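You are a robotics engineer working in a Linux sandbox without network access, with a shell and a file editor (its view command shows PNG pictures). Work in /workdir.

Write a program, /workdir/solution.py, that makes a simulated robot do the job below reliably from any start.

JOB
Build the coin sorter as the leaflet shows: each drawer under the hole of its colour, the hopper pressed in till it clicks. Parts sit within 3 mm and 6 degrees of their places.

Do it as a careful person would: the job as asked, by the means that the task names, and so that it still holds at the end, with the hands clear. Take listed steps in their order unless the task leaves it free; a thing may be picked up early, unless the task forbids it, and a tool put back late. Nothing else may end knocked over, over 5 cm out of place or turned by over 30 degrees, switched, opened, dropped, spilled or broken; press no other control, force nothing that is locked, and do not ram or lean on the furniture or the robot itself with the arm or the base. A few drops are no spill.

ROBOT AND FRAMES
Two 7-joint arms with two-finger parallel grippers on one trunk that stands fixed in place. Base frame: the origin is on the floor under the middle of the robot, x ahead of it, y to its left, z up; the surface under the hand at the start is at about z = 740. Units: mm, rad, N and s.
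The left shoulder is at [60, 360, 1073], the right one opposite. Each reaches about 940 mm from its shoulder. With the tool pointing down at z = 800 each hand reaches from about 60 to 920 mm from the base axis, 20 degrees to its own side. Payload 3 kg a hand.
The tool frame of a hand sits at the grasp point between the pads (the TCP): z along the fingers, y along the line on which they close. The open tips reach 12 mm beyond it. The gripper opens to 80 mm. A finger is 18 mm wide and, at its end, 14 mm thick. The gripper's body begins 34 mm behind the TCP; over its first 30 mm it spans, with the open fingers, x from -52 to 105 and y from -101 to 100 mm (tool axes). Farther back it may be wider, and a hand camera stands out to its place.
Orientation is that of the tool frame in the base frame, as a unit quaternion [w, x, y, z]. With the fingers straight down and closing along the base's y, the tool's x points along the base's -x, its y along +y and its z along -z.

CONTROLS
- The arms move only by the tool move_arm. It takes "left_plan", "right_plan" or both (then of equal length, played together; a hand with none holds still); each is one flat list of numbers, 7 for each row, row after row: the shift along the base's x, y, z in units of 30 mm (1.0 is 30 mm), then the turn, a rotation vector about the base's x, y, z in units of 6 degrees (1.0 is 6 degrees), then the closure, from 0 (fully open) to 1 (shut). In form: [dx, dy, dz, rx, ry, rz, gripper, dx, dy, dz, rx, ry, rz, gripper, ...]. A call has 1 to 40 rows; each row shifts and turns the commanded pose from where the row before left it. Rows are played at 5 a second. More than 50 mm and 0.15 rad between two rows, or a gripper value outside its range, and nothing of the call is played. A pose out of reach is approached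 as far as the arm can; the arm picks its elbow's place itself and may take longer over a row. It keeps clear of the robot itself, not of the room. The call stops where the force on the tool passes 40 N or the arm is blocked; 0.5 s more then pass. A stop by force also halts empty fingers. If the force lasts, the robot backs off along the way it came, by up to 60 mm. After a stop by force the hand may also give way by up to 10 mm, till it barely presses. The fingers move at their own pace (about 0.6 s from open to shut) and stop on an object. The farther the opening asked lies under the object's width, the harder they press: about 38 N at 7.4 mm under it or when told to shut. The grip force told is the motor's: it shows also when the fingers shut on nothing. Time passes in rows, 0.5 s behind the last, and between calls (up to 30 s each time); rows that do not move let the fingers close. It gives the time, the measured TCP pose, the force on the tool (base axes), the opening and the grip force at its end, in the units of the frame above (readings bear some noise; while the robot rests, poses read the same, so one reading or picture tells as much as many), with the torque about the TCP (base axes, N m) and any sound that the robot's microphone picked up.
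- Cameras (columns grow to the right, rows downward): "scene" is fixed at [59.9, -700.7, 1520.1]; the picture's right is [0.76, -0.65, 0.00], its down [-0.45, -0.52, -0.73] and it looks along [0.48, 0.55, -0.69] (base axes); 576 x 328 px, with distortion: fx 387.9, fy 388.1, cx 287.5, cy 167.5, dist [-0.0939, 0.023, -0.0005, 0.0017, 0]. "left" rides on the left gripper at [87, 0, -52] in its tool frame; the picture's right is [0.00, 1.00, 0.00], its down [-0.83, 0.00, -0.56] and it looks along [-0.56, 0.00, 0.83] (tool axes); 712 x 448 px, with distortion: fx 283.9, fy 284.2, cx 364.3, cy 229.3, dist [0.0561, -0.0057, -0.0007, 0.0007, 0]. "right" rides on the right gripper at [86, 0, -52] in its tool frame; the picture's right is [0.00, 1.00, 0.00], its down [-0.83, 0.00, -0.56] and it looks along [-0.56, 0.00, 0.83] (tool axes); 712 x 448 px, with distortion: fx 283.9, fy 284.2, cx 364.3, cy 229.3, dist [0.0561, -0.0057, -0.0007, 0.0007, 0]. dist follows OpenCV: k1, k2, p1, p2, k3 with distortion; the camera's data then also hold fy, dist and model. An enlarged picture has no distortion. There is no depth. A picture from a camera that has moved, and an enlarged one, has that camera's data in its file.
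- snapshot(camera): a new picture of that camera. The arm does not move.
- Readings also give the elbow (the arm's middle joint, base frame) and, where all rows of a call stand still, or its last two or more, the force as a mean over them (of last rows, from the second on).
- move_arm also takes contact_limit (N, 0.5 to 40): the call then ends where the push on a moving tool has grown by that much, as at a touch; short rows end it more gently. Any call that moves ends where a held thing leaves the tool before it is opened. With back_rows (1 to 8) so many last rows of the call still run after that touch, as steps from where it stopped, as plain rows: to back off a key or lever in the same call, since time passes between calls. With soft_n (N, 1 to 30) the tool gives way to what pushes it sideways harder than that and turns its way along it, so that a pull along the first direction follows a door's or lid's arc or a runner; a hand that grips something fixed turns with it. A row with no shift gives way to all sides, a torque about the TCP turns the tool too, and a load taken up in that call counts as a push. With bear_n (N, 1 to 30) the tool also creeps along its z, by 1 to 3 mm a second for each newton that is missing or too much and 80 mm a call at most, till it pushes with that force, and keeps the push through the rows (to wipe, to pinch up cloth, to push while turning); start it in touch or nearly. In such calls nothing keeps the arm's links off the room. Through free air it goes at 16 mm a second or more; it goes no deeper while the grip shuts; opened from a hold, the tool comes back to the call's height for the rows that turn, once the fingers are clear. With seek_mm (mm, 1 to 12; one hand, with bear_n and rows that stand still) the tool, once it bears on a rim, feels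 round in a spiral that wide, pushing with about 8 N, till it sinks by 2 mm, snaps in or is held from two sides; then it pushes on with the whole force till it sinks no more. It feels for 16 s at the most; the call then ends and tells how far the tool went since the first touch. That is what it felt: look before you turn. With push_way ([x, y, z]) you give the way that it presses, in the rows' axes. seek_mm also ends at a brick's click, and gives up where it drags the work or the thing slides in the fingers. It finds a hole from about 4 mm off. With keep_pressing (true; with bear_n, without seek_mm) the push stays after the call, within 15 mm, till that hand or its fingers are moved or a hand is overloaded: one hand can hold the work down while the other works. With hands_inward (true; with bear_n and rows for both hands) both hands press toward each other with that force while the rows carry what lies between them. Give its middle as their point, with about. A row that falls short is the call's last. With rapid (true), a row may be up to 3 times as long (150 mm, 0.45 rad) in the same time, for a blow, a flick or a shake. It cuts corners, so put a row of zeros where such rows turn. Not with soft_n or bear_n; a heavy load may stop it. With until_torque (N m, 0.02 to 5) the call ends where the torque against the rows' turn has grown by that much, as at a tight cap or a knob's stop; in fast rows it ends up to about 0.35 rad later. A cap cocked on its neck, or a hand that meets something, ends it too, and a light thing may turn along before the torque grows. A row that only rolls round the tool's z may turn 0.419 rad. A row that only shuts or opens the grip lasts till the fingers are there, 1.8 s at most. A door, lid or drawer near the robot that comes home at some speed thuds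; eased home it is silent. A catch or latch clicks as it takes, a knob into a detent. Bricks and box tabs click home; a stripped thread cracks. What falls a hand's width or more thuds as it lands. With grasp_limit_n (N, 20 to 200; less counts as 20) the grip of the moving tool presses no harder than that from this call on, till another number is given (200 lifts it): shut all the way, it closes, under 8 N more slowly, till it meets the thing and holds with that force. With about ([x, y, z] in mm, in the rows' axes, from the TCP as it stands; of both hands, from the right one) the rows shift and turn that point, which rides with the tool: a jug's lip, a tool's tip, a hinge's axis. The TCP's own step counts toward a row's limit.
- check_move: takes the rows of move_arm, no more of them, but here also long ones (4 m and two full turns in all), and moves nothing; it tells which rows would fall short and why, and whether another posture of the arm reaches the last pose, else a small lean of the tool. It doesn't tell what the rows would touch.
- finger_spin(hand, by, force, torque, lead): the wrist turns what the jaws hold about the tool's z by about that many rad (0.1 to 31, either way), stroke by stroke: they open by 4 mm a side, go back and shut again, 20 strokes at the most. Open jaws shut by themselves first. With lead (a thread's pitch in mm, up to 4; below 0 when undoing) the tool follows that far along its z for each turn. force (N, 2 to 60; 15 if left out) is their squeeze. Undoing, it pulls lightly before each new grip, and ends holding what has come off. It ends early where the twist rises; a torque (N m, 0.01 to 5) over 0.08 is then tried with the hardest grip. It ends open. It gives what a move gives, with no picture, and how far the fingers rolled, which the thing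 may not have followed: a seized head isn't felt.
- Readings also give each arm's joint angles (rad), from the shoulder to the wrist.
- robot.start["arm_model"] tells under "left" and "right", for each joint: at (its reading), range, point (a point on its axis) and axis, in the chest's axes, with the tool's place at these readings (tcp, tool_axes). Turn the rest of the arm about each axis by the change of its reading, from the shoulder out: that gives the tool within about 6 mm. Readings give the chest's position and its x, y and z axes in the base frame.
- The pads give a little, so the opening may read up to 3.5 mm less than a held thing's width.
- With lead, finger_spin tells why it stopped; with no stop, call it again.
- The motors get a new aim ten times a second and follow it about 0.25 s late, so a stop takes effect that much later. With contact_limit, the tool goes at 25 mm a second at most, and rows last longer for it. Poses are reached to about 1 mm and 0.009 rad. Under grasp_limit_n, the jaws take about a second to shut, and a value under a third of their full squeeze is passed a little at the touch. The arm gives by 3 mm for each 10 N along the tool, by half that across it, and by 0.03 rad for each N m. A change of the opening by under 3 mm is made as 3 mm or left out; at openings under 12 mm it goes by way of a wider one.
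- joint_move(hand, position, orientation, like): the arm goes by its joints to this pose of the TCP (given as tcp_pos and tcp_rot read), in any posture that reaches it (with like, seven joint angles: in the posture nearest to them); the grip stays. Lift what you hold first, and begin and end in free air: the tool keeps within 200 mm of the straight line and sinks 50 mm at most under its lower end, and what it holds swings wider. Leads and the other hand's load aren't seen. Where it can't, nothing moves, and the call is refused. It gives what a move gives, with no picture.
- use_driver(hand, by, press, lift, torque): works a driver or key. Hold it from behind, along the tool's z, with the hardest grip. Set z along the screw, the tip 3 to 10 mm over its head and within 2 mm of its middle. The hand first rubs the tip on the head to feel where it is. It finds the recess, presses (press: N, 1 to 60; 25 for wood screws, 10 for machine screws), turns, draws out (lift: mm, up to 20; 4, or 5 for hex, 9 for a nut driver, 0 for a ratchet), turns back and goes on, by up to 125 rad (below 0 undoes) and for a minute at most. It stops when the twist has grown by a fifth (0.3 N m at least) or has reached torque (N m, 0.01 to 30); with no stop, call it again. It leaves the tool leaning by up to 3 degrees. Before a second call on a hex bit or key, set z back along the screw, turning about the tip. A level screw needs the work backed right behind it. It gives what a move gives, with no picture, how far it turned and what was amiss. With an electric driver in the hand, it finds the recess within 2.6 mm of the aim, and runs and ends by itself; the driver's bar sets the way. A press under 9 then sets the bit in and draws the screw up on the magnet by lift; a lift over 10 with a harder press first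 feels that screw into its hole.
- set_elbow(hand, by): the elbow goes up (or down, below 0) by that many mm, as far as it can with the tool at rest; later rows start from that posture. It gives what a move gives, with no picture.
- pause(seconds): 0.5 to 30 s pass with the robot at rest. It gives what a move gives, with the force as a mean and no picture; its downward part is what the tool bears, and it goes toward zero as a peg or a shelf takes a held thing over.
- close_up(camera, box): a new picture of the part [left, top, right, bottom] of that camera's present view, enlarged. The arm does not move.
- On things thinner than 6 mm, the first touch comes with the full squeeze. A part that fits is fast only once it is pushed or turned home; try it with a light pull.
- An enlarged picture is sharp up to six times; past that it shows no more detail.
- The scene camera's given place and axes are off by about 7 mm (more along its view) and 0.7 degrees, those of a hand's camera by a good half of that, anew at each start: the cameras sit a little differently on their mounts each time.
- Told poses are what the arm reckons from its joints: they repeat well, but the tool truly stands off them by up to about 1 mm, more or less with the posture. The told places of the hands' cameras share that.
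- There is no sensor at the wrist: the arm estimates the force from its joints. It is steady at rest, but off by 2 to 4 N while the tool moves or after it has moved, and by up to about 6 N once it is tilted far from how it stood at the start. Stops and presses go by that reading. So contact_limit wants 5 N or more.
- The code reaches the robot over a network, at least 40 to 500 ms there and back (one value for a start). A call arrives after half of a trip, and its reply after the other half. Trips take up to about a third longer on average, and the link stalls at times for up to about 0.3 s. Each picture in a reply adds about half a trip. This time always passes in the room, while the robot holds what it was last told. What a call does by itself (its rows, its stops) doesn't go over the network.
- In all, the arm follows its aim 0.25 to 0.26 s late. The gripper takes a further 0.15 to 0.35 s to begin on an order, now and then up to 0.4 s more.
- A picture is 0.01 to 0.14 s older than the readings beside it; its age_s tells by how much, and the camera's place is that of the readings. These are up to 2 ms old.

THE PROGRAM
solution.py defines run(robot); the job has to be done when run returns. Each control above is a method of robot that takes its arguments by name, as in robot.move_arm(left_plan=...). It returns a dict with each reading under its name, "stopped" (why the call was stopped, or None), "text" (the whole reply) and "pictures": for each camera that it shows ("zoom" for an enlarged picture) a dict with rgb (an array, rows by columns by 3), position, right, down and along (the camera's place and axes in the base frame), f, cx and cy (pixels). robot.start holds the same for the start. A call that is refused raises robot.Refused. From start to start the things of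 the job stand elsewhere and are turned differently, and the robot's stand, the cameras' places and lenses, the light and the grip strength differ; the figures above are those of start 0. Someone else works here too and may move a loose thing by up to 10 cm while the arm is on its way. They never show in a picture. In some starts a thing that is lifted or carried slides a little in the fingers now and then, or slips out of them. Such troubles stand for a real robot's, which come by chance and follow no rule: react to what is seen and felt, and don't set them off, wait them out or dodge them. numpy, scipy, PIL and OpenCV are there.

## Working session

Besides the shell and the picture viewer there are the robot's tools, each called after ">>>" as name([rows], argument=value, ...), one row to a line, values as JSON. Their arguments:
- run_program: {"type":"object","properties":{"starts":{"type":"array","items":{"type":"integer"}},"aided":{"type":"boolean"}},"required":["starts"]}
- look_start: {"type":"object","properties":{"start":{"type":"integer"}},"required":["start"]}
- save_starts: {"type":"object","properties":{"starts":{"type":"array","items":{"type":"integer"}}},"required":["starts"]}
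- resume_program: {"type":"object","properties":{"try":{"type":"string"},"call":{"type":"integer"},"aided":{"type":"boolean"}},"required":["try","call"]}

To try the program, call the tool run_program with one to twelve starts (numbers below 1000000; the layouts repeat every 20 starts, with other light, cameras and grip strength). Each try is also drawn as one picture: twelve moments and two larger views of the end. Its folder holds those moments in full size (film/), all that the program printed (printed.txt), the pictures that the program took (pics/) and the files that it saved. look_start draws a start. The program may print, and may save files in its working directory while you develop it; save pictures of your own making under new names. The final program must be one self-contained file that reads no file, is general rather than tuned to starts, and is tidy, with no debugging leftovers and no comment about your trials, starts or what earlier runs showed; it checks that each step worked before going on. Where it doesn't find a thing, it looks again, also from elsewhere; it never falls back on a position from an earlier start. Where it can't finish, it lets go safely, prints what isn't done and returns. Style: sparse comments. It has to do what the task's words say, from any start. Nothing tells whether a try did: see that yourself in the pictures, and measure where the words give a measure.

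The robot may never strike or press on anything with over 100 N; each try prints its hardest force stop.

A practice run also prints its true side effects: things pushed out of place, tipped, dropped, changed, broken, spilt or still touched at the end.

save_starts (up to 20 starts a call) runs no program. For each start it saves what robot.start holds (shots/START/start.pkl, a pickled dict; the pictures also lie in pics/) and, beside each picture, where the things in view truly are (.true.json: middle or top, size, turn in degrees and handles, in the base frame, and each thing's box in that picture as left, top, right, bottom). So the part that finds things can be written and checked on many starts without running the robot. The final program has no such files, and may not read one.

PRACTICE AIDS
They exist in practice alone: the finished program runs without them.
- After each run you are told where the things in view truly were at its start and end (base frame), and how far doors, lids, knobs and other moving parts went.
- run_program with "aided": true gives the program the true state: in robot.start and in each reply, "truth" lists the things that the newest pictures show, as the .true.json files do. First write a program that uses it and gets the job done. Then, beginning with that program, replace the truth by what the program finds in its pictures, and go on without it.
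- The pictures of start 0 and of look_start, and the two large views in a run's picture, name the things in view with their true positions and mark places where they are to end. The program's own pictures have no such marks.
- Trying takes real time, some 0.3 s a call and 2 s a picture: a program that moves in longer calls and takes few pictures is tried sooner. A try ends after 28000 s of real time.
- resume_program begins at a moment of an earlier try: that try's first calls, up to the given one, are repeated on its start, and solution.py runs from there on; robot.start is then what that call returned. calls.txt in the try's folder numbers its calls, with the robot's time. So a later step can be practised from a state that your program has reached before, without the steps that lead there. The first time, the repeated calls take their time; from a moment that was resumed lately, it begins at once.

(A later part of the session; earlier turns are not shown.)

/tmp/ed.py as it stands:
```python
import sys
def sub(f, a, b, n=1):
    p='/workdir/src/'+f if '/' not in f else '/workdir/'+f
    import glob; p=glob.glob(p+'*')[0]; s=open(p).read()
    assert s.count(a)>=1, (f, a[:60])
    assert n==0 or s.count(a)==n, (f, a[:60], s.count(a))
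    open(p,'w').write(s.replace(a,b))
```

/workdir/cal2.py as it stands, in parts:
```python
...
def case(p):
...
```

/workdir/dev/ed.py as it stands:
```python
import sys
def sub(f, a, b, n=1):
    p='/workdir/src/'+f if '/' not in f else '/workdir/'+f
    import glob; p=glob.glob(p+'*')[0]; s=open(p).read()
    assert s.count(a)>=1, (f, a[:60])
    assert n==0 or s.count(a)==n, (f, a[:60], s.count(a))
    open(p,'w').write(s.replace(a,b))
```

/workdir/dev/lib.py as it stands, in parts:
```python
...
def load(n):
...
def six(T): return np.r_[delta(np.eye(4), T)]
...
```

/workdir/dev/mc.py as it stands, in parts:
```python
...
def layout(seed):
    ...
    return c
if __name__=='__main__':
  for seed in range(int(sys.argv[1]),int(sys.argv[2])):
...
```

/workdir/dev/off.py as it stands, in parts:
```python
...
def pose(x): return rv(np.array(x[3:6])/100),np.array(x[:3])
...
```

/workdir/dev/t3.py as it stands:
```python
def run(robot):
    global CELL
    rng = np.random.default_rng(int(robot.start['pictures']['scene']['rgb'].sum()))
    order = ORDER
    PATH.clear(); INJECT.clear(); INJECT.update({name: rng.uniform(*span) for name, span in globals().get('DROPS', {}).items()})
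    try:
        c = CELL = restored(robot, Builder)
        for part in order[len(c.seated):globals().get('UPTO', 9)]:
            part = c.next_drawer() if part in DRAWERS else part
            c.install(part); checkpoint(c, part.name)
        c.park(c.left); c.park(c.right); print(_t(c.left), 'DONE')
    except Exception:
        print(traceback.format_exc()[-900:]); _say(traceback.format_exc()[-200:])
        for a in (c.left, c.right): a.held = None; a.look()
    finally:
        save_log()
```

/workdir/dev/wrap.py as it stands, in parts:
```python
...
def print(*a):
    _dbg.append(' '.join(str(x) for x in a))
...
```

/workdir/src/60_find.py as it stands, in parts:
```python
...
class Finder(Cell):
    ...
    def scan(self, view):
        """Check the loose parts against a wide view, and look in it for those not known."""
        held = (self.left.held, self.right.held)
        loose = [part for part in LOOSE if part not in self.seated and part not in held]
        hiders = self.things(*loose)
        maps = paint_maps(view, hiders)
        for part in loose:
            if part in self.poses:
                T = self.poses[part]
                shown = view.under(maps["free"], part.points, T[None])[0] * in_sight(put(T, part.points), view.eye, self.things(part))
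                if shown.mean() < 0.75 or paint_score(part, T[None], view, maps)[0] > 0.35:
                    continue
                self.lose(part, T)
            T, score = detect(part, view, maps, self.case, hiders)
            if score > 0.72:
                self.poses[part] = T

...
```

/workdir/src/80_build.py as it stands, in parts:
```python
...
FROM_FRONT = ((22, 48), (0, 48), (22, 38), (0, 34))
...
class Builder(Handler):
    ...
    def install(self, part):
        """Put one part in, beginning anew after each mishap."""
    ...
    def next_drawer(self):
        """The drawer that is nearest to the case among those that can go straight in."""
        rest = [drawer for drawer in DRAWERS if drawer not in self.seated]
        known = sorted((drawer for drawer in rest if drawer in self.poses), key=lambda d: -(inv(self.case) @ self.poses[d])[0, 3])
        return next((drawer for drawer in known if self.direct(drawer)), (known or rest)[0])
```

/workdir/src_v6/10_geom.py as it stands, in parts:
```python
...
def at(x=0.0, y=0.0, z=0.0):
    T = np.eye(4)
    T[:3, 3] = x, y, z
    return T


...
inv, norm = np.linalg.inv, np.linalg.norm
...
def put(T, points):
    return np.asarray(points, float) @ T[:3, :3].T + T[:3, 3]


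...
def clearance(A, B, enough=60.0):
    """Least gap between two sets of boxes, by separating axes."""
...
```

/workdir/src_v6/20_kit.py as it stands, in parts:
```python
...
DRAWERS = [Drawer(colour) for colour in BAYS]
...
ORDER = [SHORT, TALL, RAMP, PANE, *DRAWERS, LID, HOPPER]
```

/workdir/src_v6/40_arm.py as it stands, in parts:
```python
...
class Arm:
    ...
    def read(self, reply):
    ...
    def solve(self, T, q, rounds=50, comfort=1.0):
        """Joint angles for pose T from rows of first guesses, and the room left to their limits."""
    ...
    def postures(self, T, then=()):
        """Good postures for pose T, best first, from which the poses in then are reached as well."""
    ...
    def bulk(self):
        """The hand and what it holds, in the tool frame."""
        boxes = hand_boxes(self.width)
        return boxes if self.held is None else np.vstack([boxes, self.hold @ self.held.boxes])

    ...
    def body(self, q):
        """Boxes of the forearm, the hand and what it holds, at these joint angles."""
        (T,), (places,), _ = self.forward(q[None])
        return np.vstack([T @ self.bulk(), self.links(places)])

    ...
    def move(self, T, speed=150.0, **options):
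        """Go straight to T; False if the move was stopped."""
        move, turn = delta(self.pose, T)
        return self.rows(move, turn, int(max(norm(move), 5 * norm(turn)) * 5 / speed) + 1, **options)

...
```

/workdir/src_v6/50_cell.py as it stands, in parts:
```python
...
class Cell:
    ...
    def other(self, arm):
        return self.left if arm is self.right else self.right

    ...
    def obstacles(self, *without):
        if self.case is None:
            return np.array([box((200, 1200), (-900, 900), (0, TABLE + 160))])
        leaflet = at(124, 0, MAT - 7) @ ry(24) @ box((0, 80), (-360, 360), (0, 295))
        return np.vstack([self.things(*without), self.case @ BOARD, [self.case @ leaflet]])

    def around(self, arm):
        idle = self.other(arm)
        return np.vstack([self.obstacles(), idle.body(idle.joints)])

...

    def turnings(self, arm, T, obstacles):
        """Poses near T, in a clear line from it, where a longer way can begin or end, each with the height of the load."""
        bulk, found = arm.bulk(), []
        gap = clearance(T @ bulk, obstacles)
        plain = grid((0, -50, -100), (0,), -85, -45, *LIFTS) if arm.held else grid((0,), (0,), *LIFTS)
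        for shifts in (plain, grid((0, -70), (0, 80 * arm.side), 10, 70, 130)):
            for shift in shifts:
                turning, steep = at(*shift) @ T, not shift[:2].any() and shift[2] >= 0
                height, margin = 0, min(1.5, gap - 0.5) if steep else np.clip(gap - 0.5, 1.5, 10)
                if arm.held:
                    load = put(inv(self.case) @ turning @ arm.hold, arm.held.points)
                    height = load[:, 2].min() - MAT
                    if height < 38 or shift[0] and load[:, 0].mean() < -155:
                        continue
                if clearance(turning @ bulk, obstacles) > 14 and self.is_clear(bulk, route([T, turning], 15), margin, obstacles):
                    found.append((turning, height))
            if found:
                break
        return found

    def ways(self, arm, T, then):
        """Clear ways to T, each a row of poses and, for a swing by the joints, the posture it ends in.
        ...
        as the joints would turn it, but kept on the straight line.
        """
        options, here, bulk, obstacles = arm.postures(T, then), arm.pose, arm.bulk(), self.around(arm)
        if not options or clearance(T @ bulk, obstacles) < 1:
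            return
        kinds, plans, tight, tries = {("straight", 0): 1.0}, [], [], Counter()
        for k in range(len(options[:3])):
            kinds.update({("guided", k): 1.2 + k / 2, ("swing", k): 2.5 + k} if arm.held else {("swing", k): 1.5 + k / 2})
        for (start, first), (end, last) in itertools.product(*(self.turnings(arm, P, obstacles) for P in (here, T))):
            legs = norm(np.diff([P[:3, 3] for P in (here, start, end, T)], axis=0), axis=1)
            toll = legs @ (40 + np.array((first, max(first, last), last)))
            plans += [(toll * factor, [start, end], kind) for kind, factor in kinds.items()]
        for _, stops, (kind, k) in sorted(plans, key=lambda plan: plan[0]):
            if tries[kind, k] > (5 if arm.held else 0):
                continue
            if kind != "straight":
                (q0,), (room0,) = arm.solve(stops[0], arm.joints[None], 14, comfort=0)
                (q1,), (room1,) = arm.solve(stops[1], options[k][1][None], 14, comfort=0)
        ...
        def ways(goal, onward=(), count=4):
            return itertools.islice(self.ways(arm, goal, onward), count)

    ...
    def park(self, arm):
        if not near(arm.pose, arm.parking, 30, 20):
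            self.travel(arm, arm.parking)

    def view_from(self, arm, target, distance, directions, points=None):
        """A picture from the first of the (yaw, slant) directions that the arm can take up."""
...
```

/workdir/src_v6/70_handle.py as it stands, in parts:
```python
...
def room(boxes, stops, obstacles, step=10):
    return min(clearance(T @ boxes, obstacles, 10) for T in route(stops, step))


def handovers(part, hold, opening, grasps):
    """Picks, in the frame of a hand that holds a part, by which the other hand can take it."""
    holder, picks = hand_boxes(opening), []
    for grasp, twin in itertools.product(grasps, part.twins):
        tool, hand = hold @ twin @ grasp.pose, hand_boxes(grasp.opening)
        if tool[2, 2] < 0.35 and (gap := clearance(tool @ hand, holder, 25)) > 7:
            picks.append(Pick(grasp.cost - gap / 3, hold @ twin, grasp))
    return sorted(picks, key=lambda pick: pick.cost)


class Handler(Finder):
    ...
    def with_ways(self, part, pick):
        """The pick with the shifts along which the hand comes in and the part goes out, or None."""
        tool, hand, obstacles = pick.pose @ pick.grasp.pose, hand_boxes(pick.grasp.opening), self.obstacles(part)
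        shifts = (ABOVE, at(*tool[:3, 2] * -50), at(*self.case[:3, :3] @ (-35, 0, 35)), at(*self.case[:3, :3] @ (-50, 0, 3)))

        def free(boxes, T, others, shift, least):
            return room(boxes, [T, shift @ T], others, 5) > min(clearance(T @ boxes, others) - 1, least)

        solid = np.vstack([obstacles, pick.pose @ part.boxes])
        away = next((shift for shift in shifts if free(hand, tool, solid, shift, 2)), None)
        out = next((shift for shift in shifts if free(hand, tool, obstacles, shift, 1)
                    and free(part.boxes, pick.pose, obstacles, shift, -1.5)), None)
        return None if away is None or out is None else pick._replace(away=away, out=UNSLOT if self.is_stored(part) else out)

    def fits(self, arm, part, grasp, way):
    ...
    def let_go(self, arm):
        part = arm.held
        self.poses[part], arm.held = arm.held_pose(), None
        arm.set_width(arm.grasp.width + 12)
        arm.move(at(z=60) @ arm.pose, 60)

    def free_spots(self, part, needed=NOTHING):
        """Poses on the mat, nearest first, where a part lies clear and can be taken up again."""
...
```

```bash
cd /workdir; cat > /tmp/x.py <<'E'
import sys
src=open('/workdir/dev/mc.py').read().split("if __name__")[0]
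exec(src)
for seed in (46,67,73):
    c=layout(seed)
    c.check_case=c.survey=lambda *a:None
    def lose(p,T,c=c): c.poses[p]=T
    c.lose=lose
    def inspect(arm,part,c=c):
        c.park(c.other(arm))
        try: c.view_from(arm,put(c.case,(0,0,55)),250,[(yaw*-arm.side,slant) for yaw,slant in FROM_FRONT])
        except Trouble as e:
            print(seed,part.name,arm.name,e,c.case[:3,3])
            print(' tool',six(inv(c.case)@arm.pose),'z',arm.pose[:3,2],'q',arm.joints,'w',arm.width)
            print(' gap',clearance(arm.pose@arm.bulk(),c.around(arm)),'body',clearance(arm.body(arm.joints),c.around(arm)),'turnings',[(t[:3,3]-arm.pose[:3,3]) for t,_ in c.turnings(arm,arm.pose,c.around(arm))])
            print(' room',np.minimum(arm.joints-arm.limits[:,0],arm.limits[:,1]-arm.joints))
            print(' trail',c.trail[-10:])
            raise KeyboardInterrupt
        return True
    c.inspect=inspect
    try:
        for a in (c.left,c.right): c.park(a)
        for part in ORDER: c.install(c.next_drawer() if part in DRAWERS else part)
    except KeyboardInterrupt: pass
E
python3 /tmp/x.py
```

```text
46 red drawer right the right camera cannot get a view [647.    1.  757.3]
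 tool [-31.2  -59.33  83.   172.13  -0.    52.63] z [ 0.56 -0.   -0.83] q [ 0.85  0.76 -0.17  1.66  2.36 -0.39  1.43] w 20
 gap -1.429999999416328 body -1.4306249003380938 turnings [array([ 0.,  0., 50.]), array([ 0.,  0., 85.]), array([  0.,   0., 130.]), array([  0.,   0., 210.])]
 room [2.02 0.97 2.69 1.38 0.51 0.18 0.64]
 trail ['-47,-167,14', '-47,-167,-10', '~', '-47,-167,12', '-47,-167,39', '-110,-59,47', '-60,-59,22', '-57,-59,0', '-34,-59,0', '4,-59,0']
67 red drawer right the right camera cannot get a view [697.  -99.  757.3]
 tool [ -31.2   -59.33   83.   -172.13    0.    -52.63] z [ 0.56 -0.   -0.83] q [ 0.99  0.86 -0.91  1.82 -1.79 -0.39 -0.74] w 20
 gap -1.4299999994163208 body -1.3878231562062169 turnings [array([ 0.,  0., 50.]), array([ 0.,  0., 85.]), array([  0.,   0., 130.]), array([  0.,   0., 210.])]
 room [1.88 0.87 1.95 1.22 1.07 0.19 2.81]
 trail ['-193,-44,39', '-193,-44,89', '-206,-55,51', '-187,-85,38', '-142,-90,49', '-110,-59,71', '-60,-59,21', '-57,-59,0', '-34,-59,0', '4,-59,0']
73 red drawer right the right camera cannot get a view [747.  -99.  757.3]
 tool [-31.2  -59.33  83.   172.13  -0.    52.63] z [ 0.56 -0.   -0.83] q [ 0.46  0.86 -0.04  1.39  2.58 -0.41  0.91] w 20
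 gap -1.4299999994163173 body -1.5745115647238208 turnings [array([ 0.,  0., 50.]), array([ 0.,  0., 85.]), array([  0.,   0., 130.]), array([  0.,   0., 210.])]
 room [2.4  0.87 2.83 1.28 0.29 0.17 1.17]
 trail ['-16,0,116', '-16,0,31', '-128,-44,12', '-128,-44,39', '-115,-49,38', '-110,-59,46', '-60,-59,21', '-57,-59,0', '-34,-59,0', '4,-59,0']
```

```bash
cd /workdir; cat > /tmp/e.py <<'E'
exec(open('/workdir/dev/ed.py').read())
sub('50','''    def turnings(self, arm, T, obstacles):
        """Poses near T, in a clear line from it, where a longer way can begin or end, each with the height of the load."""
''','''    def turnings(self, arm, T, obstacles, joints=None):
        """Poses near T, in a clear line from it, where a longer way can begin or end, each with the height of the load."""
''')
sub('50','''                        continue
                if clearance(turning @ bulk, obstacles) > 14''','''                        continue
                if joints is not None and arm.solve(turning, joints[None], 14, comfort=0)[1][0] < 0.03:
                    continue
                if clearance(turning @ bulk, obstacles) > 14''')
sub('50','''        for (start, first), (end, last) in itertools.product(*(self.turnings(arm, P, obstacles) for P in (here, T))):
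''','''        starts, ends = self.turnings(arm, here, obstacles, arm.joints), self.turnings(arm, T, obstacles)
        for (start, first), (end, last) in itertools.product(starts, ends):
''')
E
python3 /tmp/e.py; python3 /tmp/x.py; cat src/20_kit.py | sed -n 1,269p
```

```text
46 red drawer right the right camera cannot get a view [647.    1.  757.3]
 tool [-31.2  -59.33  83.   172.13  -0.    52.63] z [ 0.56 -0.   -0.83] q [ 0.85  0.76 -0.17  1.66  2.36 -0.39  1.43] w 20
 gap -1.429999999416328 body -1.4306249003380938 turnings [array([ 0.,  0., 50.]), array([ 0.,  0., 85.]), array([  0.,   0., 130.]), array([  0.,   0., 210.])]
 room [2.02 0.97 2.69 1.38 0.51 0.18 0.64]
 trail ['-47,-167,14', '-47,-167,-10', '~', '-47,-167,12', '-47,-167,39', '-110,-59,47', '-60,-59,22', '-57,-59,0', '-34,-59,0', '4,-59,0']
67 red drawer right the right camera cannot get a view [697.  -99.  757.3]
 tool [ -31.2   -59.33   83.   -172.13    0.    -52.63] z [ 0.56 -0.   -0.83] q [ 0.99  0.86 -0.91  1.82 -1.79 -0.39 -0.74] w 20
 gap -1.4299999994163208 body -1.3878231562062169 turnings [array([ 0.,  0., 50.]), array([ 0.,  0., 85.]), array([  0.,   0., 130.]), array([  0.,   0., 210.])]
 room [1.88 0.87 1.95 1.22 1.07 0.19 2.81]
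 trail ['-193,-44,39', '-193,-44,89', '-206,-55,51', '-187,-85,38', '-142,-90,49', '-110,-59,71', '-60,-59,21', '-57,-59,0', '-34,-59,0', '4,-59,0']
73 red drawer right the right camera cannot get a view [747.  -99.  757.3]
 tool [-31.2  -59.33  83.   172.13  -0.    52.63] z [ 0.56 -0.   -0.83] q [ 0.46  0.86 -0.04  1.39  2.58 -0.41  0.91] w 20
 gap -1.4299999994163173 body -1.5745115647238208 turnings [array([ 0.,  0., 50.]), array([ 0.,  0., 85.]), array([  0.,   0., 130.]), array([  0.,   0., 210.])]
 room [2.4  0.87 2.83 1.28 0.29 0.17 1.17]
 trail ['-16,0,116', '-16,0,31', '-128,-44,12', '-128,-44,39', '-115,-49,38', '-110,-59,46', '-60,-59,21', '-57,-59,0', '-34,-59,0', '4,-59,0']
# ---------------------------------------------------------------- the kit

class Shape:
    """Solid boxes, and points with directions along the edges that a camera can see."""

    def __init__(self):
        self.boxes, self.points, self.ways = NOTHING, np.zeros((0, 3)), np.zeros((0, 3))

    def solid(self, xs, ys, zs):
        self.boxes = np.vstack([self.boxes, [box(xs, ys, zs)]])

    def edges(self, *path, step=3.0):
        for a, b in itertools.pairwise(np.array(path, float)):
            n = max(2, round(norm(b - a) / step))
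            t = np.linspace(0, 1, n + 2)[1:-1, None]
            self.points = np.vstack([self.points, a + t * (b - a)])
            self.ways = np.vstack([self.ways, [(b - a) / norm(b - a)] * n])

    def outline(self, polygon, z, step=3.0):
        self.edges(*[(x, y, z) for x, y in [*polygon, polygon[0]]], step=step)

    def prism(self, polygon, zs, step=3.0):
        for z in zs:
            self.outline(polygon, z, step)
        for x, y in polygon:
            self.edges((x, y, zs[0]), (x, y, zs[1]), step=step)

    def ring(self, x, y, z, radius, aspect=1.0, n=28):
        a = np.arange(n) * 2 * np.pi / n
        ways = np.c_[-np.sin(a), aspect * np.cos(a), 0 * a]
        self.points = np.vstack([self.points, radius * np.c_[np.cos(a), aspect * np.sin(a), 0 * a] + (x, y, z)])
        self.ways = np.vstack([self.ways, ways / norm(ways, axis=1)[:, None]])


def rectangle(xs, ys):
    return [(xs[0], ys[0]), (xs[1], ys[0]), (xs[1], ys[1]), (xs[0], ys[1])]


MAT, RIM = -10.2, 107.7
BAYS = {"green": 59.33, "yellow": 0.0, "red": -59.33}
DOTS_X, SLOT_X, SLOT_Y = -35.95, 12.85, 29.65


def case_shape():
    s = Shape()
    s.solid((-45, 44.8), (-92.7, 92.7), (MAT, 0))
    s.solid((38.8, 44.8), (-92.7, 92.7), (0, RIM))
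    s.edges((-22, 92.7, 0), (-45, 92.7, 0), (-45, -92.7, 0), (-22, -92.7, 0), step=4)
    s.edges((-22, 86.8, 0), (38.8, 86.8, 0), (38.8, -86.8, 0), (-22, -86.8, 0), step=6)
    s.outline([(-22, 92.7), (44.8, 92.7), (44.8, -92.7), (-22, -92.7),
               (-22, -86.8), (38.8, -86.8), (38.8, 86.8), (-22, 86.8)], RIM, step=5)
    for side in (1, -1):
        s.solid((-22, 44.8), (side * 86.8, side * 92.7), (0, RIM))
        s.solid((-21.2, -18.1), (side * 81.9, side * 86.8), (30, RIM))
        s.solid((-14.1, -10.9), (side * 81.9, side * 86.8), (30, RIM))
        s.edges((-22, side * 86.8, 28), (-22, side * 86.8, 0), (-22, side * 92.7, 0),
                (-22, side * 92.7, RIM), step=5)
        s.outline(rectangle((-2.28, 27.95), (side * SLOT_Y - 2.13, side * SLOT_Y + 2.13)), 0)
    for y in BAYS.values():
        s.ring(DOTS_X, y, 0, 5.89, 1.5, 20)
    return s


def finger_marks():
    """The borders of the black pads on the open fingers, in the tool frame."""
    s = Shape()
    for a, b in (((9.05, 49.15, 10.8), (9.55, 49.1, -4.3)), ((7.9, 47.95, -6.1), (-8, 47.95, -6.1)),
                 ((9.1, 47.9, -6), (8.4, 54, -5.7)), ((6.65, 40, 11.1), (7.9, 53.5, 10.4))):
        for side in (1, -1):
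            s.edges(*np.array([a, b]) * (1, side, 1), step=1.5)
    return s


def slotted(block):
    """The four walls of a holder."""
    x, y = 1 - 5 / block[0, 0], 1 - 4.6 / block[1, 1]
    return [block @ box(xs, ys, (-1, 1)) for side in (1, -1)
            for xs, ys in (((side * x, side), (-1, 1)), ((-1, 1), (side * y, side)))]


CASE, FINGER_MARKS = case_shape(), finger_marks()
HOLDERS = {"tall divider": at(46.2, 164.6) @ box((-7.3, 7.3), (-30.7, 30.7), (MAT, 8.5)),
           "short divider": at(-38.7, 164.6) @ box((-7.3, 7.3), (-30.7, 30.7), (MAT, 8.5)),
           "pane": at(65.8, -262.0) @ box((-6.8, 6.8), (-90.8, 90.8), (MAT, 5.8))}
BOARD = np.array(
    [box((-214, 96), (-380, 380), (MAT - 7, MAT)), box((-300, 500), (-800, 800), (MAT - 200, MAT - 7))]
    + [wall for block in HOLDERS.values() for wall in slotted(block)]
    + [at(-119, y) @ box((-15, 15), (-4, 4), (MAT, MAT + 11)) for y in (182, 312)]
    + [at(-44, y) @ box((-25, 25), (-4, 4), (MAT, MAT + 10)) for y in (-226, -298)])


def grid(xs, ys, *zs):
    return np.array(list(itertools.product(xs, ys, zs)), float)


def circle(x, y, z, radius, n=10):
    a = np.arange(n) * 2 * np.pi / n
    return np.c_[np.cos(a), np.sin(a), 0 * a] * radius + (x, y, z)


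Grasp = namedtuple("Grasp", "pose width opening cost")


def pinch(point, yaw, tilt, width, opening, cost=0.0):
    """A grasp from above, turned by yaw; a positive tilt lifts the camera's side of the hand."""
    return Grasp(at(*point) @ rz(yaw) @ ry(tilt) @ DOWN, width, opening, cost)


class Part(Shape):
    """A piece of the kit.

    seat is its place in the case frame; stations are the shifts from there at which it is lined up
    on the way in, and run_in those it is then pushed through.
    grasps can put it in; sites lists (points, axis, width) where it can be pinched at all.
    twins are the turns that leave it as it is.
    paint lists (points, colour, weight): where it shows a colour or, if the weight is negative, must not.
    """
    paint, stored, lying, round, twins, contrast = (), None, 0.0, False, (np.eye(4),), 10.0
    colour, opaque, watch, foot, turns, landmark, play = "pale", True, (), 0.0, (0, 45, -45), CASE, 2.2

    def __init__(self, name, seat, stations, run_in):
        super().__init__()
        self.name, self.seat, self.stations, self.run_in = name, seat, np.array(stations), np.array(run_in)

    def keep_in_holder(self, pose, holder):
        """The part starts in a holder of the board; stand is what shows of the two."""
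        self.stored, self.stand, self.foot = pose, Shape(), -self.points[:, 2].min()
        if self.opaque:
            self.stand.boxes, self.stand.points, self.stand.ways = self.boxes, self.points, self.ways
        for a, b in itertools.pairwise(put(inv(pose) @ holder, CUBE[[1, 3, 7, 5, 1]])):
            self.stand.edges(a, b, step=norm(b - a) / 30)


class Divider(Part):
    """Origin between the tips of its ears, x along the sheet."""
    contrast, watch, twins = 7.0, ((95, 55), (85, 50), (75, 45)), (np.eye(4), rz(180))

    def __init__(self, name, height, side):
        super().__init__(name, at(SLOT_X, side * SLOT_Y, height),
                         [(-66, 0, height - 13), (-0.3, 0, height - 13)], [(-0.3, 0, -1)])
        self.solid((-25.5, 25.5), (-2, 2), (-height, -9))
        self.solid((-13.5, 13.5), (-2, 2), (-height - 9, -height))
        half = [(0, -9), (19.3, -9), (19.3, -3), (21.2, 0), (25.5, 0), (25.5, -height),
                (14.9, -height), (14.9, -height - 6.5), (12.4, -height - 9), (0, -height - 9)]
        for side in (1, -1):
            self.solid((side * 19.9, side * 25.5), (-2, 2), (-9, 0))
            for y in (2, -2):
                self.edges(*[(side * x, y, z) for x, z in half])
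            self.edges((side * 25.5, -2, 0), (side * 25.5, 2, 0), step=1)
        self.keep_in_holder(at(*HOLDERS[name][:2, 3], MAT + 11 + height) @ rz(-90), HOLDERS[name])
        self.grasps = [pinch((-19, 0, -17), 180, tilt, 4, 22, abs(tilt - 64) / 5) for tilt in (64, 60, 68, 56)]
        self.sites = [(grid((-17, 0, 17), (0,), -17, -height / 2, 8 - height), 1, 4),
                      (grid((0,), (0,), *np.linspace(-18, 9 - height, 5)), 0, 51), ([(0, 0, -height - 5)], 0, 29.8)]


class Ramp(Part):
    """Origin under its middle, x from the green end to the red."""
    turns, play = (-90, -45, 0), 3.0
    HOLES = {"green": (-43.5, 11.0), "yellow": (7.5, 12.5), "red": (58.5, 14.0)}

    def __init__(self):
        super().__init__("ramp", at(SLOT_X, 0, 61.5) @ rz(-90) @ ry(15.1) @ at(-2),
                         [(-74, 3, 80), (0, 3, 78), (0, 0, 29)], [(0, 0, -2)])
        self.solid((-86, 86), (-18.9, 18.9), (0, 3.2))
        for side in (1, -1):
            self.solid((-86, 86), (side * 16, side * 18.9), (0, 15))
            self.outline(rectangle((-86, 86), (side * 16, side * 18.9)), 15, 5)
            self.edges((-86, side * 18.9, 15), (-86, side * 18.9, 0), (86, side * 18.9, 0), (86, side * 18.9, 15), step=5)
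            self.edges((side * 86, -16, 3.2), (side * 86, 16, 3.2))
        self.paint = [(grid((-80, -70, -20, 32, 82), (-9, 0, 9), 3), "grey", 2),
                      (grid(range(-80, 81, 16), (-17.5, 17.5), 12), "grey", 1),
                      (np.r_[grid(range(-80, 81, 20), (-29, 29), 7), grid((-95, 95), (-9, 0, 9), 3)], "grey", -1)]
        for colour, (x, radius) in self.HOLES.items():
            self.ring(x, 0, 3.2, radius)
            self.ring(x, 0, 3.2, radius + 5)
            self.paint.append((circle(x, 0, 3.2, radius + 2.2, 8), colour, 1))
        self.grasps = [pinch((x, -17.45, 17 + abs(tilt) / 9), yaw, tilt, 2.9, 18, abs(x + 15) / 20 + abs(tilt) / 6 + yaw / 90)
                       for x in (-10, -15, -20, -45, -52, -60) for yaw in (0, 180) for tilt in (0, -8, 8)]
        xs = range(-72, 73, 18)
        self.sites = [(grid(xs, (0,), 4, 10), 1, 37.8), (grid(xs, (-17.45, 17.45), 11), 1, 2.9),
                      (grid(xs, (-16, 16), 7.5), 2, 15), (grid((-78, 80), (0,), 1.6), 2, 3.2)]


class Pane(Part):
    """Origin on the middle of its top edge, x along the sheet."""
    opaque, contrast, play, watch = False, 6.0, (2.2, 8, 2.2), ((25, 62), (35, 55), (45, 55))
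    twins = [at(z=-37.5) @ turn @ at(z=37.5) for turn in (np.eye(4), rx(180), ry(180), rz(180))]

    def __init__(self):
        super().__init__("pane", at(-16.1, 0, 32.5 + 75) @ rz(90), [(-40, 0, 86), (0, 0, 84)], [(0, 0, -1)])
        self.solid((-85.7, 85.7), (-1.5, 1.5), (-75, 0))
        self.prism(rectangle((-85.7, 85.7), (-1.5, 1.5)), (-75, 0))
        self.keep_in_holder(at(*HOLDERS["pane"][:2, 3], MAT + 2 + 75) @ rz(90), HOLDERS["pane"])
        self.grasps = [pinch((0, 0, -11), yaw, 0, 3, 22, yaw / 90) for yaw in (0, 180)]
        self.sites = [(grid(range(-76, 77, 38), (0,), -9, -66), 1, 3), (grid(range(-66, 67, 22), (0,), -37.5), 2, 75)]


class Drawer(Part):
    """Origin under the middle of its tray, the handle toward -x."""

    def __init__(self, colour):
        super().__init__(colour + " drawer", at(11.8, BAYS[colour], 0), [(-66, 0, 22)],
                         [(-63, 0, -0.3), (-40, 0, -0.3), (-0.5, 0, 0)])
        self.colour = colour
        self.solid((-27, 27), (-23.65, 23.65), (0, 3))
        for side in (1, -1):
            self.solid((-27, 22), (side * 23.55, side * 26.65), (0, 28))
            self.solid((side * 23.9, side * 27), (-23.65, 23.65), (0, 28))
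        self.solid((-43.7, -27), (-4, 4), (5.7, 26.3))
        self.prism([(-27, -26.65), (22, -26.65), (27, -23.65), (27, 23.65), (22, 26.65), (-27, 26.65)], (0, 28))
        self.outline(rectangle((-23.9, 23.9), (-23.55, 23.55)), 28)
        self.prism(rectangle((-43.7, -27), (-4, 4)), (5.7, 26.3), 2)
        self.paint = [(grid((-24, -8, 8, 24), (-24, -8, 8, 24), 27), colour, 3),
                      (grid((-41, -37, -33), (0,), 24), colour, 1),
                      (grid((-41, -36), (-22, -13, 13, 22), 20), colour, -1),
                      (np.r_[grid((-20, 0, 20), (-35, 35), 20), grid((35,), (-20, 0, 20), 20)], colour, -2)]
        self.grasps = [pinch((-42.5, 0, z), 180, tilt, 8, 24, abs(tilt - 34) / 3 + (z - 20) / 3)
                       for tilt in (34, 31, 37) for z in (20, 23)]
        self.sites = [(grid((-15, 0, 12), (0,), 7, 21), 1, 53.3), (grid((0,), (-16, 16), 7, 21), 0, 54),
                      (grid((-8, 8), (-25.1, 25.1), 22), 1, 3.1), (grid((25.5,), (0,), 22), 0, 3.1),
                      (grid((-39,), (0,), 12, 20), 1, 8), (grid((-10, 10), (-23, 23), 14), 2, 28)]


class Lid(Part):
    """Origin under the middle of its plate."""
    HOLE, colour, lying, foot, turns = (1.5, 59.8), "card", 10.0, 6.0, (0, 90)

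    def __init__(self):
        super().__init__("lid", at(11.5, 0, RIM), [(-86, 0, 16), (0, 0, 14)], [(0, 0, -1)])
        self.solid((-33.5, 33.5), (-92.7, 92.7), (0, 6))
        self.solid((-1.5, 4.5), (-21, 13), (6, 56))
        self.prism(rectangle((-33.5, 33.5), (-92.7, 92.7)), (0, 6), 4)
        self.ring(*self.HOLE, 6, 17.7, n=40)
        self.paint = [(grid((-28, 28), range(-87, 88, 29), 6), "card", 2),
                      (np.r_[circle(*self.HOLE, 6, 24), circle(1.5, -60, 6, 10, 5)], "card", 2),
                      (circle(*self.HOLE, 5, 9, 6), "card", -1.5),
                      (np.r_[grid((-41, 41), range(-87, 88, 29), 4), grid((-20, 0, 20), (-100, 100), 4)], "card", -2)]
        self.grasps = [pinch((1.5, -3.8, 27), yaw, tilt, 6, 26, tilt / 8 + (yaw > 0)) for yaw in (-90, 90) for tilt in (0, 12)]
        self.sites = [(grid((1.5,), (-3.8,), 27), 0, 6), (grid((0,), range(-75, 76, 25), 3), 0, 67),
                      (np.r_[grid((-26, 26), (-75, -40, 0, 35), 3), grid((0,), (-85, 85), 3)], 2, 6)]


class Hopper(Part):
    """Origin under its neck."""
    colour, round, play, twins = "orange", True, 4.0, [rz(turn) for turn in range(0, 360, 30)]

    def __init__(self, lid):
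        super().__init__("hopper", lid.seat @ at(*lid.HOLE), [(-80, 0, 18), (0, 0, 16)], [(0, 0, 1.5)])
        self.landmark = Shape()
        self.landmark.boxes, self.landmark.points, self.landmark.ways = lid.seat @ lid.boxes, put(lid.seat, lid.points), lid.ways
        wall = [box((24.3, 26.4), (-6, 6), (20, 29.7)), box((15, 17), (-4, 4), (0, 6)),
                at(20.5, 0, 13) @ ry(34) @ box((-1, 1), (-5, 5), (-8.5, 8.5))]
        self.boxes = np.vstack([rz(turn) @ np.array(wall) for turn in range(0, 360, 30)])
        self.ring(0, 0, 30, 27, n=48)
        self.ring(0, 0, 30, 23.8, n=48)
        self.ring(0, 0, 0, 14.4, n=32)
        self.paint = [(circle(0, 0, 30, 25, 16), "orange", 2), (circle(0, 0, 25, 36, 12), "orange", -1)]
        self.grasps = [pinch((0, 0, 26), yaw, 0, 54, 74, abs(yaw + 60) / 60) for yaw in (-60, -90, 60, 90)]
        self.sites = [([(0, 0, 26)], 1, 54)]


TALL, SHORT = Divider("tall divider", 78, 1), Divider("short divider", 62, -1)
RAMP, PANE, LID = Ramp(), Pane(), Lid()
HOPPER = Hopper(LID)
DRAWERS = [Drawer(colour) for colour in BAYS]
LOOSE = [RAMP, *DRAWERS, LID, HOPPER]
ORDER = [SHORT, TALL, RAMP, PANE, *DRAWERS, LID, HOPPER]
```

```bash
cd /workdir; cat >> /tmp/x.py <<'E'
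arm=c.right; obs=c.around(arm)
print([ (t[:3,3]-arm.pose[:3,3]) for t,_ in c.turnings(arm,arm.pose,obs,arm.joints)])
for t,_ in c.turnings(arm,arm.pose,obs):
    q,r=arm.solve(t,arm.joints[None],14,comfort=0); print(t[:3,3]-arm.pose[:3,3],q,r,clearance(arm.body(q[0]),obs,60))
print(arm.limits.T)
for goal in (arm.parking,):
    print(arm.postures(goal)); print(len(list(c.ways(arm,goal,()))))
E
sed -i 's/for seed in (46,67,73)/for seed in (46,)/' /tmp/x.py; python3 /tmp/x.py
```

```text
46 red drawer right the right camera cannot get a view [647.    1.  757.3]
 tool [-31.2  -59.33  83.   172.13  -0.    52.63] z [ 0.56 -0.   -0.83] q [ 0.85  0.76 -0.17  1.66  2.36 -0.39  1.43] w 20
 gap -1.429999999416328 body -1.4306249003380938 turnings [array([ 0.,  0., 50.]), array([ 0.,  0., 85.]), array([  0.,   0., 130.]), array([  0.,   0., 210.])]
 room [2.02 0.97 2.69 1.38 0.51 0.18 0.64]
 trail ['-47,-167,14', '-47,-167,-10', '~', '-47,-167,12', '-47,-167,39', '-110,-59,47', '-60,-59,22', '-57,-59,0', '-34,-59,0', '4,-59,0']
[array([ 0.,  0., 50.])]
[ 0.  0. 50.] [[ 0.76  0.66 -0.07  1.65  2.38 -0.49  1.34]] [0.09] 14.154420234850122
[ 0.  0. 85.] [[ 0.7   0.61 -0.    1.63  2.4  -0.55  1.27]] [0.02] 45.85242867343898
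[  0.   0. 130.] [[ 0.66  0.56  0.03  1.58  2.47 -0.58  1.16]] [-1.] 60
[  0.   0. 210.] [[ 0.62  0.49  0.06  1.45  2.6  -0.58  0.97]] [-1.] 60
[[-2.86 -1.73 -2.86  0.1  -2.86 -0.58 -3.65]
 [ 2.86  1.73  2.86  3.04  2.86  3.12  2.08]]
[(np.float64(0.6494020576618657), array([-0.28, -0.71, -0.04,  2.54, -0.03,  1.31, -0.3 ]))]
0
```

```bash
cd /workdir; cat > /tmp/e.py <<'E'
exec(open('/workdir/dev/ed.py').read())
sub('50','''            if found:
                break
        return found''','''            if len(found) > 2:
                break
        return found''')
E
python3 /tmp/e.py; sed -i 's/for seed in (46,)/for seed in (46,67,73)/' /tmp/x.py; python3 /tmp/x.py 2>&1 | head -30; grep -n "let_go" src/*.py dev/t3.py
```

```text
67 red drawer right the right camera cannot get a view [697.  -99.  757.3]
 tool [ -31.2   -59.33   83.   -172.13    0.    -52.63] z [ 0.56 -0.   -0.83] q [ 0.99  0.86 -0.91  1.82 -1.79 -0.39 -0.74] w 20
 gap -1.4299999994163208 body -1.3878231562062169 turnings [array([ 0.,  0., 50.]), array([ 0.,  0., 85.]), array([  0.,   0., 130.]), array([  0.,   0., 210.])]
 room [1.88 0.87 1.95 1.22 1.07 0.19 2.81]
 trail ['-193,-44,39', '-193,-44,89', '-206,-55,51', '-187,-85,38', '-142,-90,49', '-110,-59,71', '-60,-59,21', '-57,-59,0', '-34,-59,0', '4,-59,0']
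[array([0., 0., 0.]), array([ 0.,  0., 25.]), array([ 0.,  0., 50.]), array([ 0.,  0., 85.]), array([  0.,   0., 130.]), array([  0.,   0., 210.])]
[0. 0. 0.] [[ 0.2   0.34  0.16  2.03 -0.09  0.54  0.03]] [1.01] 60
[ 0.  0. 25.] [[ 0.19  0.3   0.17  2.01 -0.07  0.59  0.02]] [1.03] 60
[ 0.  0. 50.] [[ 0.19  0.26  0.18  1.99 -0.06  0.65  0.02]] [1.04] 60
[ 0.  0. 85.] [[ 0.18  0.22  0.18  1.96 -0.05  0.72  0.01]] [1.08] 60
[  0.   0. 130.] [[ 0.17  0.17  0.2   1.9  -0.04  0.83 -0.  ]] [1.14] 60
[  0.   0. 210.] [[ 0.15  0.12  0.22  1.76 -0.03  1.02 -0.01]] [1.28] 60
[[-2.86 -1.73 -2.86  0.1  -2.86 -0.58 -3.65]
 [ 2.86  1.73  2.86  3.04  2.86  3.12  2.08]]
[(np.float64(0.6462305476589602), array([-0.28, -0.71, -0.04,  2.54, -0.03,  1.31, -0.31]))]
72
src/70_handle.py:177:    def let_go(self, arm):
src/70_handle.py:204:        self.let_go(arm)
src/70_handle.py:291:        self.let_go(arm)
src/80_build.py:124:                    self.let_go(arm)
```

```bash
cd /workdir; cat > /tmp/e.py <<'E'
exec(open('/workdir/dev/ed.py').read())
sub('70','''def handovers(part''','''def is_free(boxes, T, obstacles, shift, least):
    """Whether a shift from T keeps the least gap, or at any rate does not narrow the gap there is."""
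    return room(boxes, [T, shift @ T], obstacles, 5) > min(clearance(T @ boxes, obstacles) - 1, least)


def handovers(part''')
sub('70','''
        def free(boxes, T, others, shift, least):
            return room(boxes, [T, shift @ T], others, 5) > min(clearance(T @ boxes, others) - 1, least)

        solid = np.vstack([obstacles, pick.pose @ part.boxes])
        away = next((shift for shift in shifts if free(hand, tool, solid, shift, 2)), None)
        out = next((shift for shift in shifts if free(hand, tool, obstacles, shift, 1)
                    and free(part.boxes, pick.pose, obstacles, shift, -1.5)), None)
''','''        solid = np.vstack([obstacles, pick.pose @ part.boxes])
        away = next((shift for shift in shifts if is_free(hand, tool, solid, shift, 2)), None)
        out = next((shift for shift in shifts if is_free(hand, tool, obstacles, shift, 1)
                    and is_free(part.boxes, pick.pose, obstacles, shift, -1.5)), None)
''')
sub('70','''        arm.move(at(z=60) @ arm.pose, 60)

    def free_spots''','''        shifts = (at(z=60), at(*arm.pose[:3, 2] * -60))
        away = next((shift for shift in shifts if is_free(arm.bulk(), arm.pose, self.obstacles(), shift, 0.5)), shifts[0])
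        arm.move(away @ arm.pose, 60)

    def free_spots''')
E
python3 /tmp/e.py; cat > /tmp/y.py <<'E'
src=open('/workdir/dev/mc.py').read().split("if __name__")[0]
exec(src)
for seed in (46,67,73,1,2):
    c=layout(seed)
    c.check_case=c.survey=lambda *a:None
    def lose(p,T,c=c): c.poses[p]=T
    c.lose=lose
    lg=c.let_go
    def let_go(arm):
        n=arm.held.name; T=arm.pose; lg(arm); print(' ',n,(arm.pose-T)[:3,3].round(),end=';')
    c.let_go=let_go
    def inspect(arm,part,c=c):
        c.park(c.other(arm)); c.view_from(arm,put(c.case,(0,0,55)),250,[(yaw*-arm.side,slant) for yaw,slant in FROM_FRONT]); return True
    c.inspect=inspect
    for a in (c.left,c.right): c.park(a)
    for part in ORDER: c.install(c.next_drawer() if part in DRAWERS else part)
    print(seed,'ok')
E
python3 /tmp/y.py; cat src/60_find.py
```

```text
  short divider [ 0.  0. 60.];  tall divider [ 0.  0. 60.];  ramp [ 0.  0. 60.];  pane [ 0.  0. 60.];  green drawer [-34.   0.  50.];  yellow drawer [-34.   0.  50.];  red drawer [ 0.  0. 60.];  red drawer [-34.   0.  50.];  lid [ 0.  0. 60.];  hopper [ 0.  0. 60.];46 ok
  short divider [ 0.  0. 60.];  tall divider [ 0.  0. 60.];  ramp [ 0.  0. 60.];  pane [ 0.  0. 60.];  yellow drawer [-31.   0.  51.];  green drawer [ 0.  0. 60.];  green drawer [-34.   0.  50.];  red drawer [-34.   0.  50.];  lid [ 0.  0. 60.];  hopper [ 0.  0. 60.];67 ok
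  short divider [ 0.  0. 60.];  tall divider [ 0.  0. 60.];  ramp [ 0.  0. 60.];  pane [ 0.  0. 60.];  red drawer [-34.   0.  50.];  yellow drawer [-31.   0.  51.];  green drawer [-34.   0.  50.];  lid [ 0.  0. 60.];  hopper [ 0.  0. 60.];73 ok
  short divider [ 0.  0. 60.];  tall divider [ 0.  0. 60.];  ramp [ 0.  0. 60.];  pane [ 0.  0. 60.];  red drawer [-31.   0.  51.];  yellow drawer [ 0.  0. 60.];  yellow drawer [-34.   0.  50.];  green drawer [ 0.  0. 60.];  green drawer [-34.   0.  50.];  lid [ 0.  0. 60.];  hopper [ 0.  0. 60.];1 ok
  short divider [ 0.  0. 60.];  tall divider [ 0.  0. 60.];  ramp [ 0.  0. 60.];  ramp [ 0.  0. 60.];  pane [ 0.  0. 60.];  green drawer [-34.   0.  50.];  red drawer [ 0.  0. 60.];  yellow drawer [ 0.  0. 60.];  yellow drawer [-34.   0.  50.];  red drawer [-34.   0.  50.];  lid [ 0.  0. 60.];  hopper [ 0.  0. 60.];2 ok
# ---------------------------------------------------------------- finding the parts

FROM_ABOVE = ((0, 5), (0, 18), (30, 18), (-30, 18), (0, 30))
FROM_ASIDE = ((0, 38), (40, 38), (-40, 38), (90, 34), (-90, 34), (0, 24))
ALL_ROUND = ((0, 8), (30, 38), (-30, 38), (0, 42), (80, 30), (-80, 30), (0, 24))


class Finder(Cell):

    def __init__(self, robot):
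        super().__init__(robot)
        self.seated, self.lost, self.missed = [], {}, []

    def prepare(self):
        for arm in (self.right, self.left):
            self.calibrate(arm)
            for part in (TALL, SHORT, PANE):
                self.poses[part] = self.case @ part.stored
            for y in (-230, 0) if arm is self.right else (250,):
                with suppress(Trouble):
                    self.scan(self.view_from(arm, put(self.case, (-110, y, 0)), 300, FROM_ABOVE))
        for part in LOOSE:
            if part not in self.poses:
                with suppress(Trouble):
                    self.locate(part)

    def scan(self, view):
        """Check the loose parts against a wide view, and look in it for those not known."""
        held = (self.left.held, self.right.held)
        loose = [part for part in LOOSE if part not in self.seated and part not in held]
        hiders = self.things(*loose)
        maps = paint_maps(view, hiders)
        for part in loose:
            if part in self.poses:
                T = self.poses[part]
                shown = view.under(maps["free"], part.points, T[None])[0] * in_sight(put(T, part.points), view.eye, self.things(part))
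                if shown.mean() < 0.75 or paint_score(part, T[None], view, maps)[0] > 0.35:
                    continue
                self.lose(part, T)
            T, score = detect(part, view, maps, self.case, hiders)
            if score > 0.72:
                self.poses[part] = T

    def lying(self):
        return [part for part in LOOSE if part in self.poses and part not in self.seated]

    def arms_for(self, point):
        return (self.left, self.right) if put(inv(self.case), point)[1] > 20 else (self.right, self.left)

    def free_camera(self, point):
        """The arm that looks at a point, with the other one out of the way."""
        arm = self.arms_for(point)[0]
        self.park(self.other(arm))
        arm.set_width(80)
        return arm

    def survey(self, part):
        """Check what lies round a part."""
        middle = put(self.poses[part], part.points.mean(0))
        self.scan(self.view_from(self.free_camera(middle), middle, 300, FROM_ABOVE))

    def measure(self, part):
        """Measure a part that lies upright on the mat, from two sides; False if it is not there."""
        T = self.poses[part]
        middle = put(T, part.points.mean(0))
        arm = self.free_camera(middle)
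        self.scan(self.view_from(arm, middle, 250, FROM_ABOVE))
        if part not in self.poses or not near(T, self.poses[part], 25, 180):
            return False
        T = self.poses[part]
        around = corners(T @ part.boxes)
        views = [arm.look(around), self.view_from(arm, middle, 230, FROM_ASIDE, around)]
        guesses = spread(T, T @ at(z=15), x=(3, 1.5), y=(3, 1.5), z=(12, 4), a=(12, 6), b=(12, 6))
        self.poses[part], score = search(part, guesses, views, self.obstacles(part), 2.0, slack=(10,) * 6)
        if score < 0.7:
            self.lose(part, T)
        return part in self.poses

    def evidence(self, part, view):
        """+1 where a view shows the part's colour, -1 where the part cannot be, little where it cannot tell."""
        others = {other: T @ other.boxes for other, T in self.poses.items() if other is not part}
        alike = [boxes for other, boxes in others.items() if other.colour == part.colour]
        small = [self.case @ BOARD[2:], *[boxes for other, boxes in others.items() if other is not LID and other.opaque]]
        if part is LID:
            alike = [self.case @ CASE.boxes, self.case @ BOARD[2:]]
        image = paint_maps(view, NOTHING)[part.colour]
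        patches = cv2.connectedComponents(np.uint8(image >= 0))[1]
        ground = view.on_level(np.indices(view.size).T, self.case[2, 3] + MAT)
        leaflet = (put(inv(self.case), ground)[..., 0] > 115) & (patches == patches[0, 0]) & ~view.covered(self.case @ CASE.boxes)
        unsure = np.where(image > 0, leaflet | view.covered(np.vstack([NOTHING, *alike])), view.covered(np.vstack(small)))
        return np.where(unsure, -0.1, image)

    def make_out(self, part, views, spot, seeds):
        """The pose, however it has fallen, in which a part best explains the views, and how well it does."""
        board, results = self.case @ BOARD, []
        others = np.vstack([self.things(part, PANE), board[2:]])
        places = grid(range(-160, 161, 8), range(-160, 161, 8), *np.arange(MAT, RIM + 30, 12)) + (*spot[:2], self.case[2, 3])
        places = places[(np.abs(put(inv(board[0]), places)[:, :2]) < (1.3, 1.15)).all(1)]
        maps = [self.evidence(part, view) for view in views]
        middle = at(*np.mean([part.points.min(0), part.points.max(0)], 0))
        guesses = [T @ middle @ flip @ inv(middle) for T in silhouettes(part, views, maps, places)
                   for flip in (np.eye(4), rx(180), ry(180), rz(180))]
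        for slot in () if part in LOOSE else (self.case @ part.stored, self.case @ part.seat):
            guesses += upright_guesses(part, slot, views, others) if norm((slot[:3, 3] - spot)[:2]) < 130 else []
        for guess in guesses + seeds:
            T, score = fit(part, guess, views, others, 7.0, contrast=min(part.contrast, 7.0))
            edges = sum(len(view.visible_edges(part, T, others)[0]) for view in views)
            sunk = clearance(T @ part.boxes, np.vstack([self.case @ CASE.boxes[1:], board[:2]])) < -4
            floats = clearance(T @ part.boxes, self.obstacles(part)) > 12
            on_board = (np.abs(put(inv(board[0]) @ T, middle[:3, 3])[:2]) < (1.3, 1.15)).all()
            if on_board and not sunk and not floats and edges > 0.4 * len(part.points):
                results.append((edges * (score - 0.5), T, score))
        return max(results, key=lambda result: result[0], default=(0, None, 0.0))[1:]

    def trace(self, part, spot, patience):
        """Look from three sides, in a few rounds, for a part that lies any way up near a spot; True if it was found."""
        last, best = self.poses.get(part, self.lost.get(part)), (0.0, None)
        seeds = [] if last is None else [last, self.fallen(part, last)]
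        for k, turn in enumerate((0, 12, -12)):
            if k >= patience and best[0] < 0.55:
                break
            arm, views, others = self.free_camera(spot), [], self.things(part, PANE)
            ways = [(yaw + turn, slant) for yaw, slant in ALL_ROUND]
            ways.sort(key=lambda way: in_sight(spot + CUBE * (30, 30, 9), (aimed(spot, 260, *way) @ LENS)[:3, 3], others).mean() < 0.5)
            for way in ways:
                with suppress(Trouble):
                    views += [self.view_from(arm, spot, 260, [way], spot + (65 if best[0] > 0.55 else 95) * CUBE)] if len(views) < 3 else []
            T, score = self.make_out(part, views, spot, seeds) if len(views) > 1 else (None, 0.0)
            if score > max(0.5, best[0] - 0.1):
                best, aim, spot = (score, T), spot, put(T, part.points.mean(0))
                seeds.append(T)
                if score > 0.7 and norm(spot - aim) < 70:
                    break
        if best[0] > 0.7:
            heights = corners(inv(self.case) @ best[1] @ part.boxes)[:, 2]
            level = min((MAT - 7, MAT, 0), key=lambda level: abs(heights.mean() - 2 - level))
            flat = np.ptp(heights) < 9 and abs(heights.mean() - 2 - level) < 4
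            self.poses[part] = self.laid_flat(part, best[1], level) if flat else best[1]
        return best[0] > 0.7

    def fallen(self, part, T):
        """Where a part comes to rest that falls straight down from pose T."""
        obstacles = self.obstacles(part)
        poses = (at(z=-drop) @ T for drop in range(0, 500, 3))
        return next((pose for pose in poses if clearance(pose @ part.boxes, obstacles, 5) < 1), T)

    def laid_flat(self, part, T, level):
        """Pose T of a sheet, let down flat on a level."""
        turn = Rotation.align_vectors([(0, 0, np.copysign(1, T[2, 1]))], [T[:3, 1]])[0].as_rotvec(degrees=True)
        T = nudged(T, np.zeros(3), turn, put(T, part.points.mean(0)))
        return at(z=self.case[2, 3] + level + 0.4 - corners(T @ part.boxes)[:, 2].min()) @ T

    def hunt(self, part):
        """Look over the whole board, from several sides, until the part shows; True if it is measured as well."""
        spots = sorted(put(self.case, grid((-110, 20), (0, -250, 250), 0)),
                       key=lambda spot: norm(spot - self.lost.get(part, self.case)[:3, 3]))
        for directions, spot in itertools.product((FROM_ABOVE, FROM_ASIDE), spots) if part in LOOSE else ():
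            with suppress(Trouble):
                self.scan(self.view_from(self.free_camera(spot), spot, 320, directions))
            if part in self.poses:
                return False
        if any(self.trace(part, spot, 1) for spot in spots):
            return True
        raise Trouble(f"the {part.name} is not in sight")

    def lose(self, part, T):
        """The part is no longer where it was; it is first looked for below pose T."""
        self.poses.pop(part, None)
        self.lost[part] = T

    def locate(self, part):
        for _ in range(5):
            T = self.poses.get(part)
            if part in LOOSE and T is not None and T[2, 2] > 0.85 and T[2, 3] < self.case[2, 3] + 15:
                if self.measure(part):
                    return
                continue
            if T is not None or part in self.lost:
                spot = put(self.lost[part] if T is None else T, part.points.mean(0))
                if T is None:
                    spot[2] = min(spot[2], self.case[2, 3] + (RIM if LID in self.seated else 25))
                if self.trace(part, spot, 2) or self.is_stored(part):
                    return
            self.poses.pop(part, None)
            if self.hunt(part):
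                return
        raise Trouble(f"the {part.name} could not be measured")

    def find_lost(self, wanted):
        """Find the other parts that have gone astray, so that the hands keep clear of them."""
        for part in [part for part in self.lost if part is not wanted and part not in self.poses]:
            with suppress(Trouble):
                self.locate(part)
            del self.lost[part]

    def is_stored(self, part):
        return part.stored is not None and part in self.poses and near(self.poses[part], self.case @ part.stored, 8, 4)

    def recheck(self, arm, part, reach):
        """Look at a part once more from the hand that is about to take it."""
        T, other = self.poses[part], self.other(arm)
        shape, turn = (part.stand, 0.5) if self.is_stored(part) else (part, 0.01 if part.round else 2)
        view = arm.look(put(T, shape.points))
        view.hands = np.vstack([view.hands, other.pose @ hand_boxes(other.width)])
        guesses = spread(T, T, x=(reach, reach / 5), y=(reach, reach / 5))
        T, score = search(shape, guesses, [view], self.things(part), 0.8, part.contrast,
                          slack=(2, 2, 0.7, 0.3, 0.3, turn), axes=T)
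        if score < 0.6 or not near(T, self.poses[part], reach + 2, 4):
            return False
        self.poses[part] = T
        return True

    def find_hold(self, arm, views, doubt):
        """Measure the part in the hand, where it can only slide in the plane of the pads."""
        part, tool, others = arm.held, arm.drift @ arm.pose, self.things()
        pads = np.array([tool @ box((-9, 9), (-arm.width / 2 - 1, arm.width / 2 + 1), (-8, 12))])

        def shown(T):
            return sum(len(view.visible_edges(part, T, others)[0]) for view in views)

        T, score = fit(part, tool @ arm.hold, views, others, min(2.0, 3 * doubt),
                       (doubt, 0.03, doubt, 0.02, doubt, 0.02), tool, part.contrast)
        expected = shown(T)
        for reach, turns, enough, lead in ((9, (0,), 0.95, 0.08), (33, range(-84, 85, 14), 0.68, 0.15)):
            bar = max(0.62, score + lead)
            for turn in turns if score < enough else ():
                guesses = spread(tool @ ry(turn) @ arm.hold, tool, x=(reach, 1.5), z=(reach, 1.5), b=(8, 2))
                slid, merit = search(part, guesses, views, others, 1.5, part.contrast,
                                     slack=(3, 0.03, 3, 0.02, 3, 0.02), axes=tool)
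                merit *= min(1, shown(slid) / (0.7 * expected + 1))
                if merit > bar and clearance(slid @ part.boxes, pads) < 0 and clearance(slid @ part.boxes[:1], others) > -2:
                    T, score, bar = slid, merit, merit
        if score < 0.45:
            raise Trouble(f"the {part.name} cannot be made out in the hand")
        arm.hold = inv(tool) @ T
        return score
```

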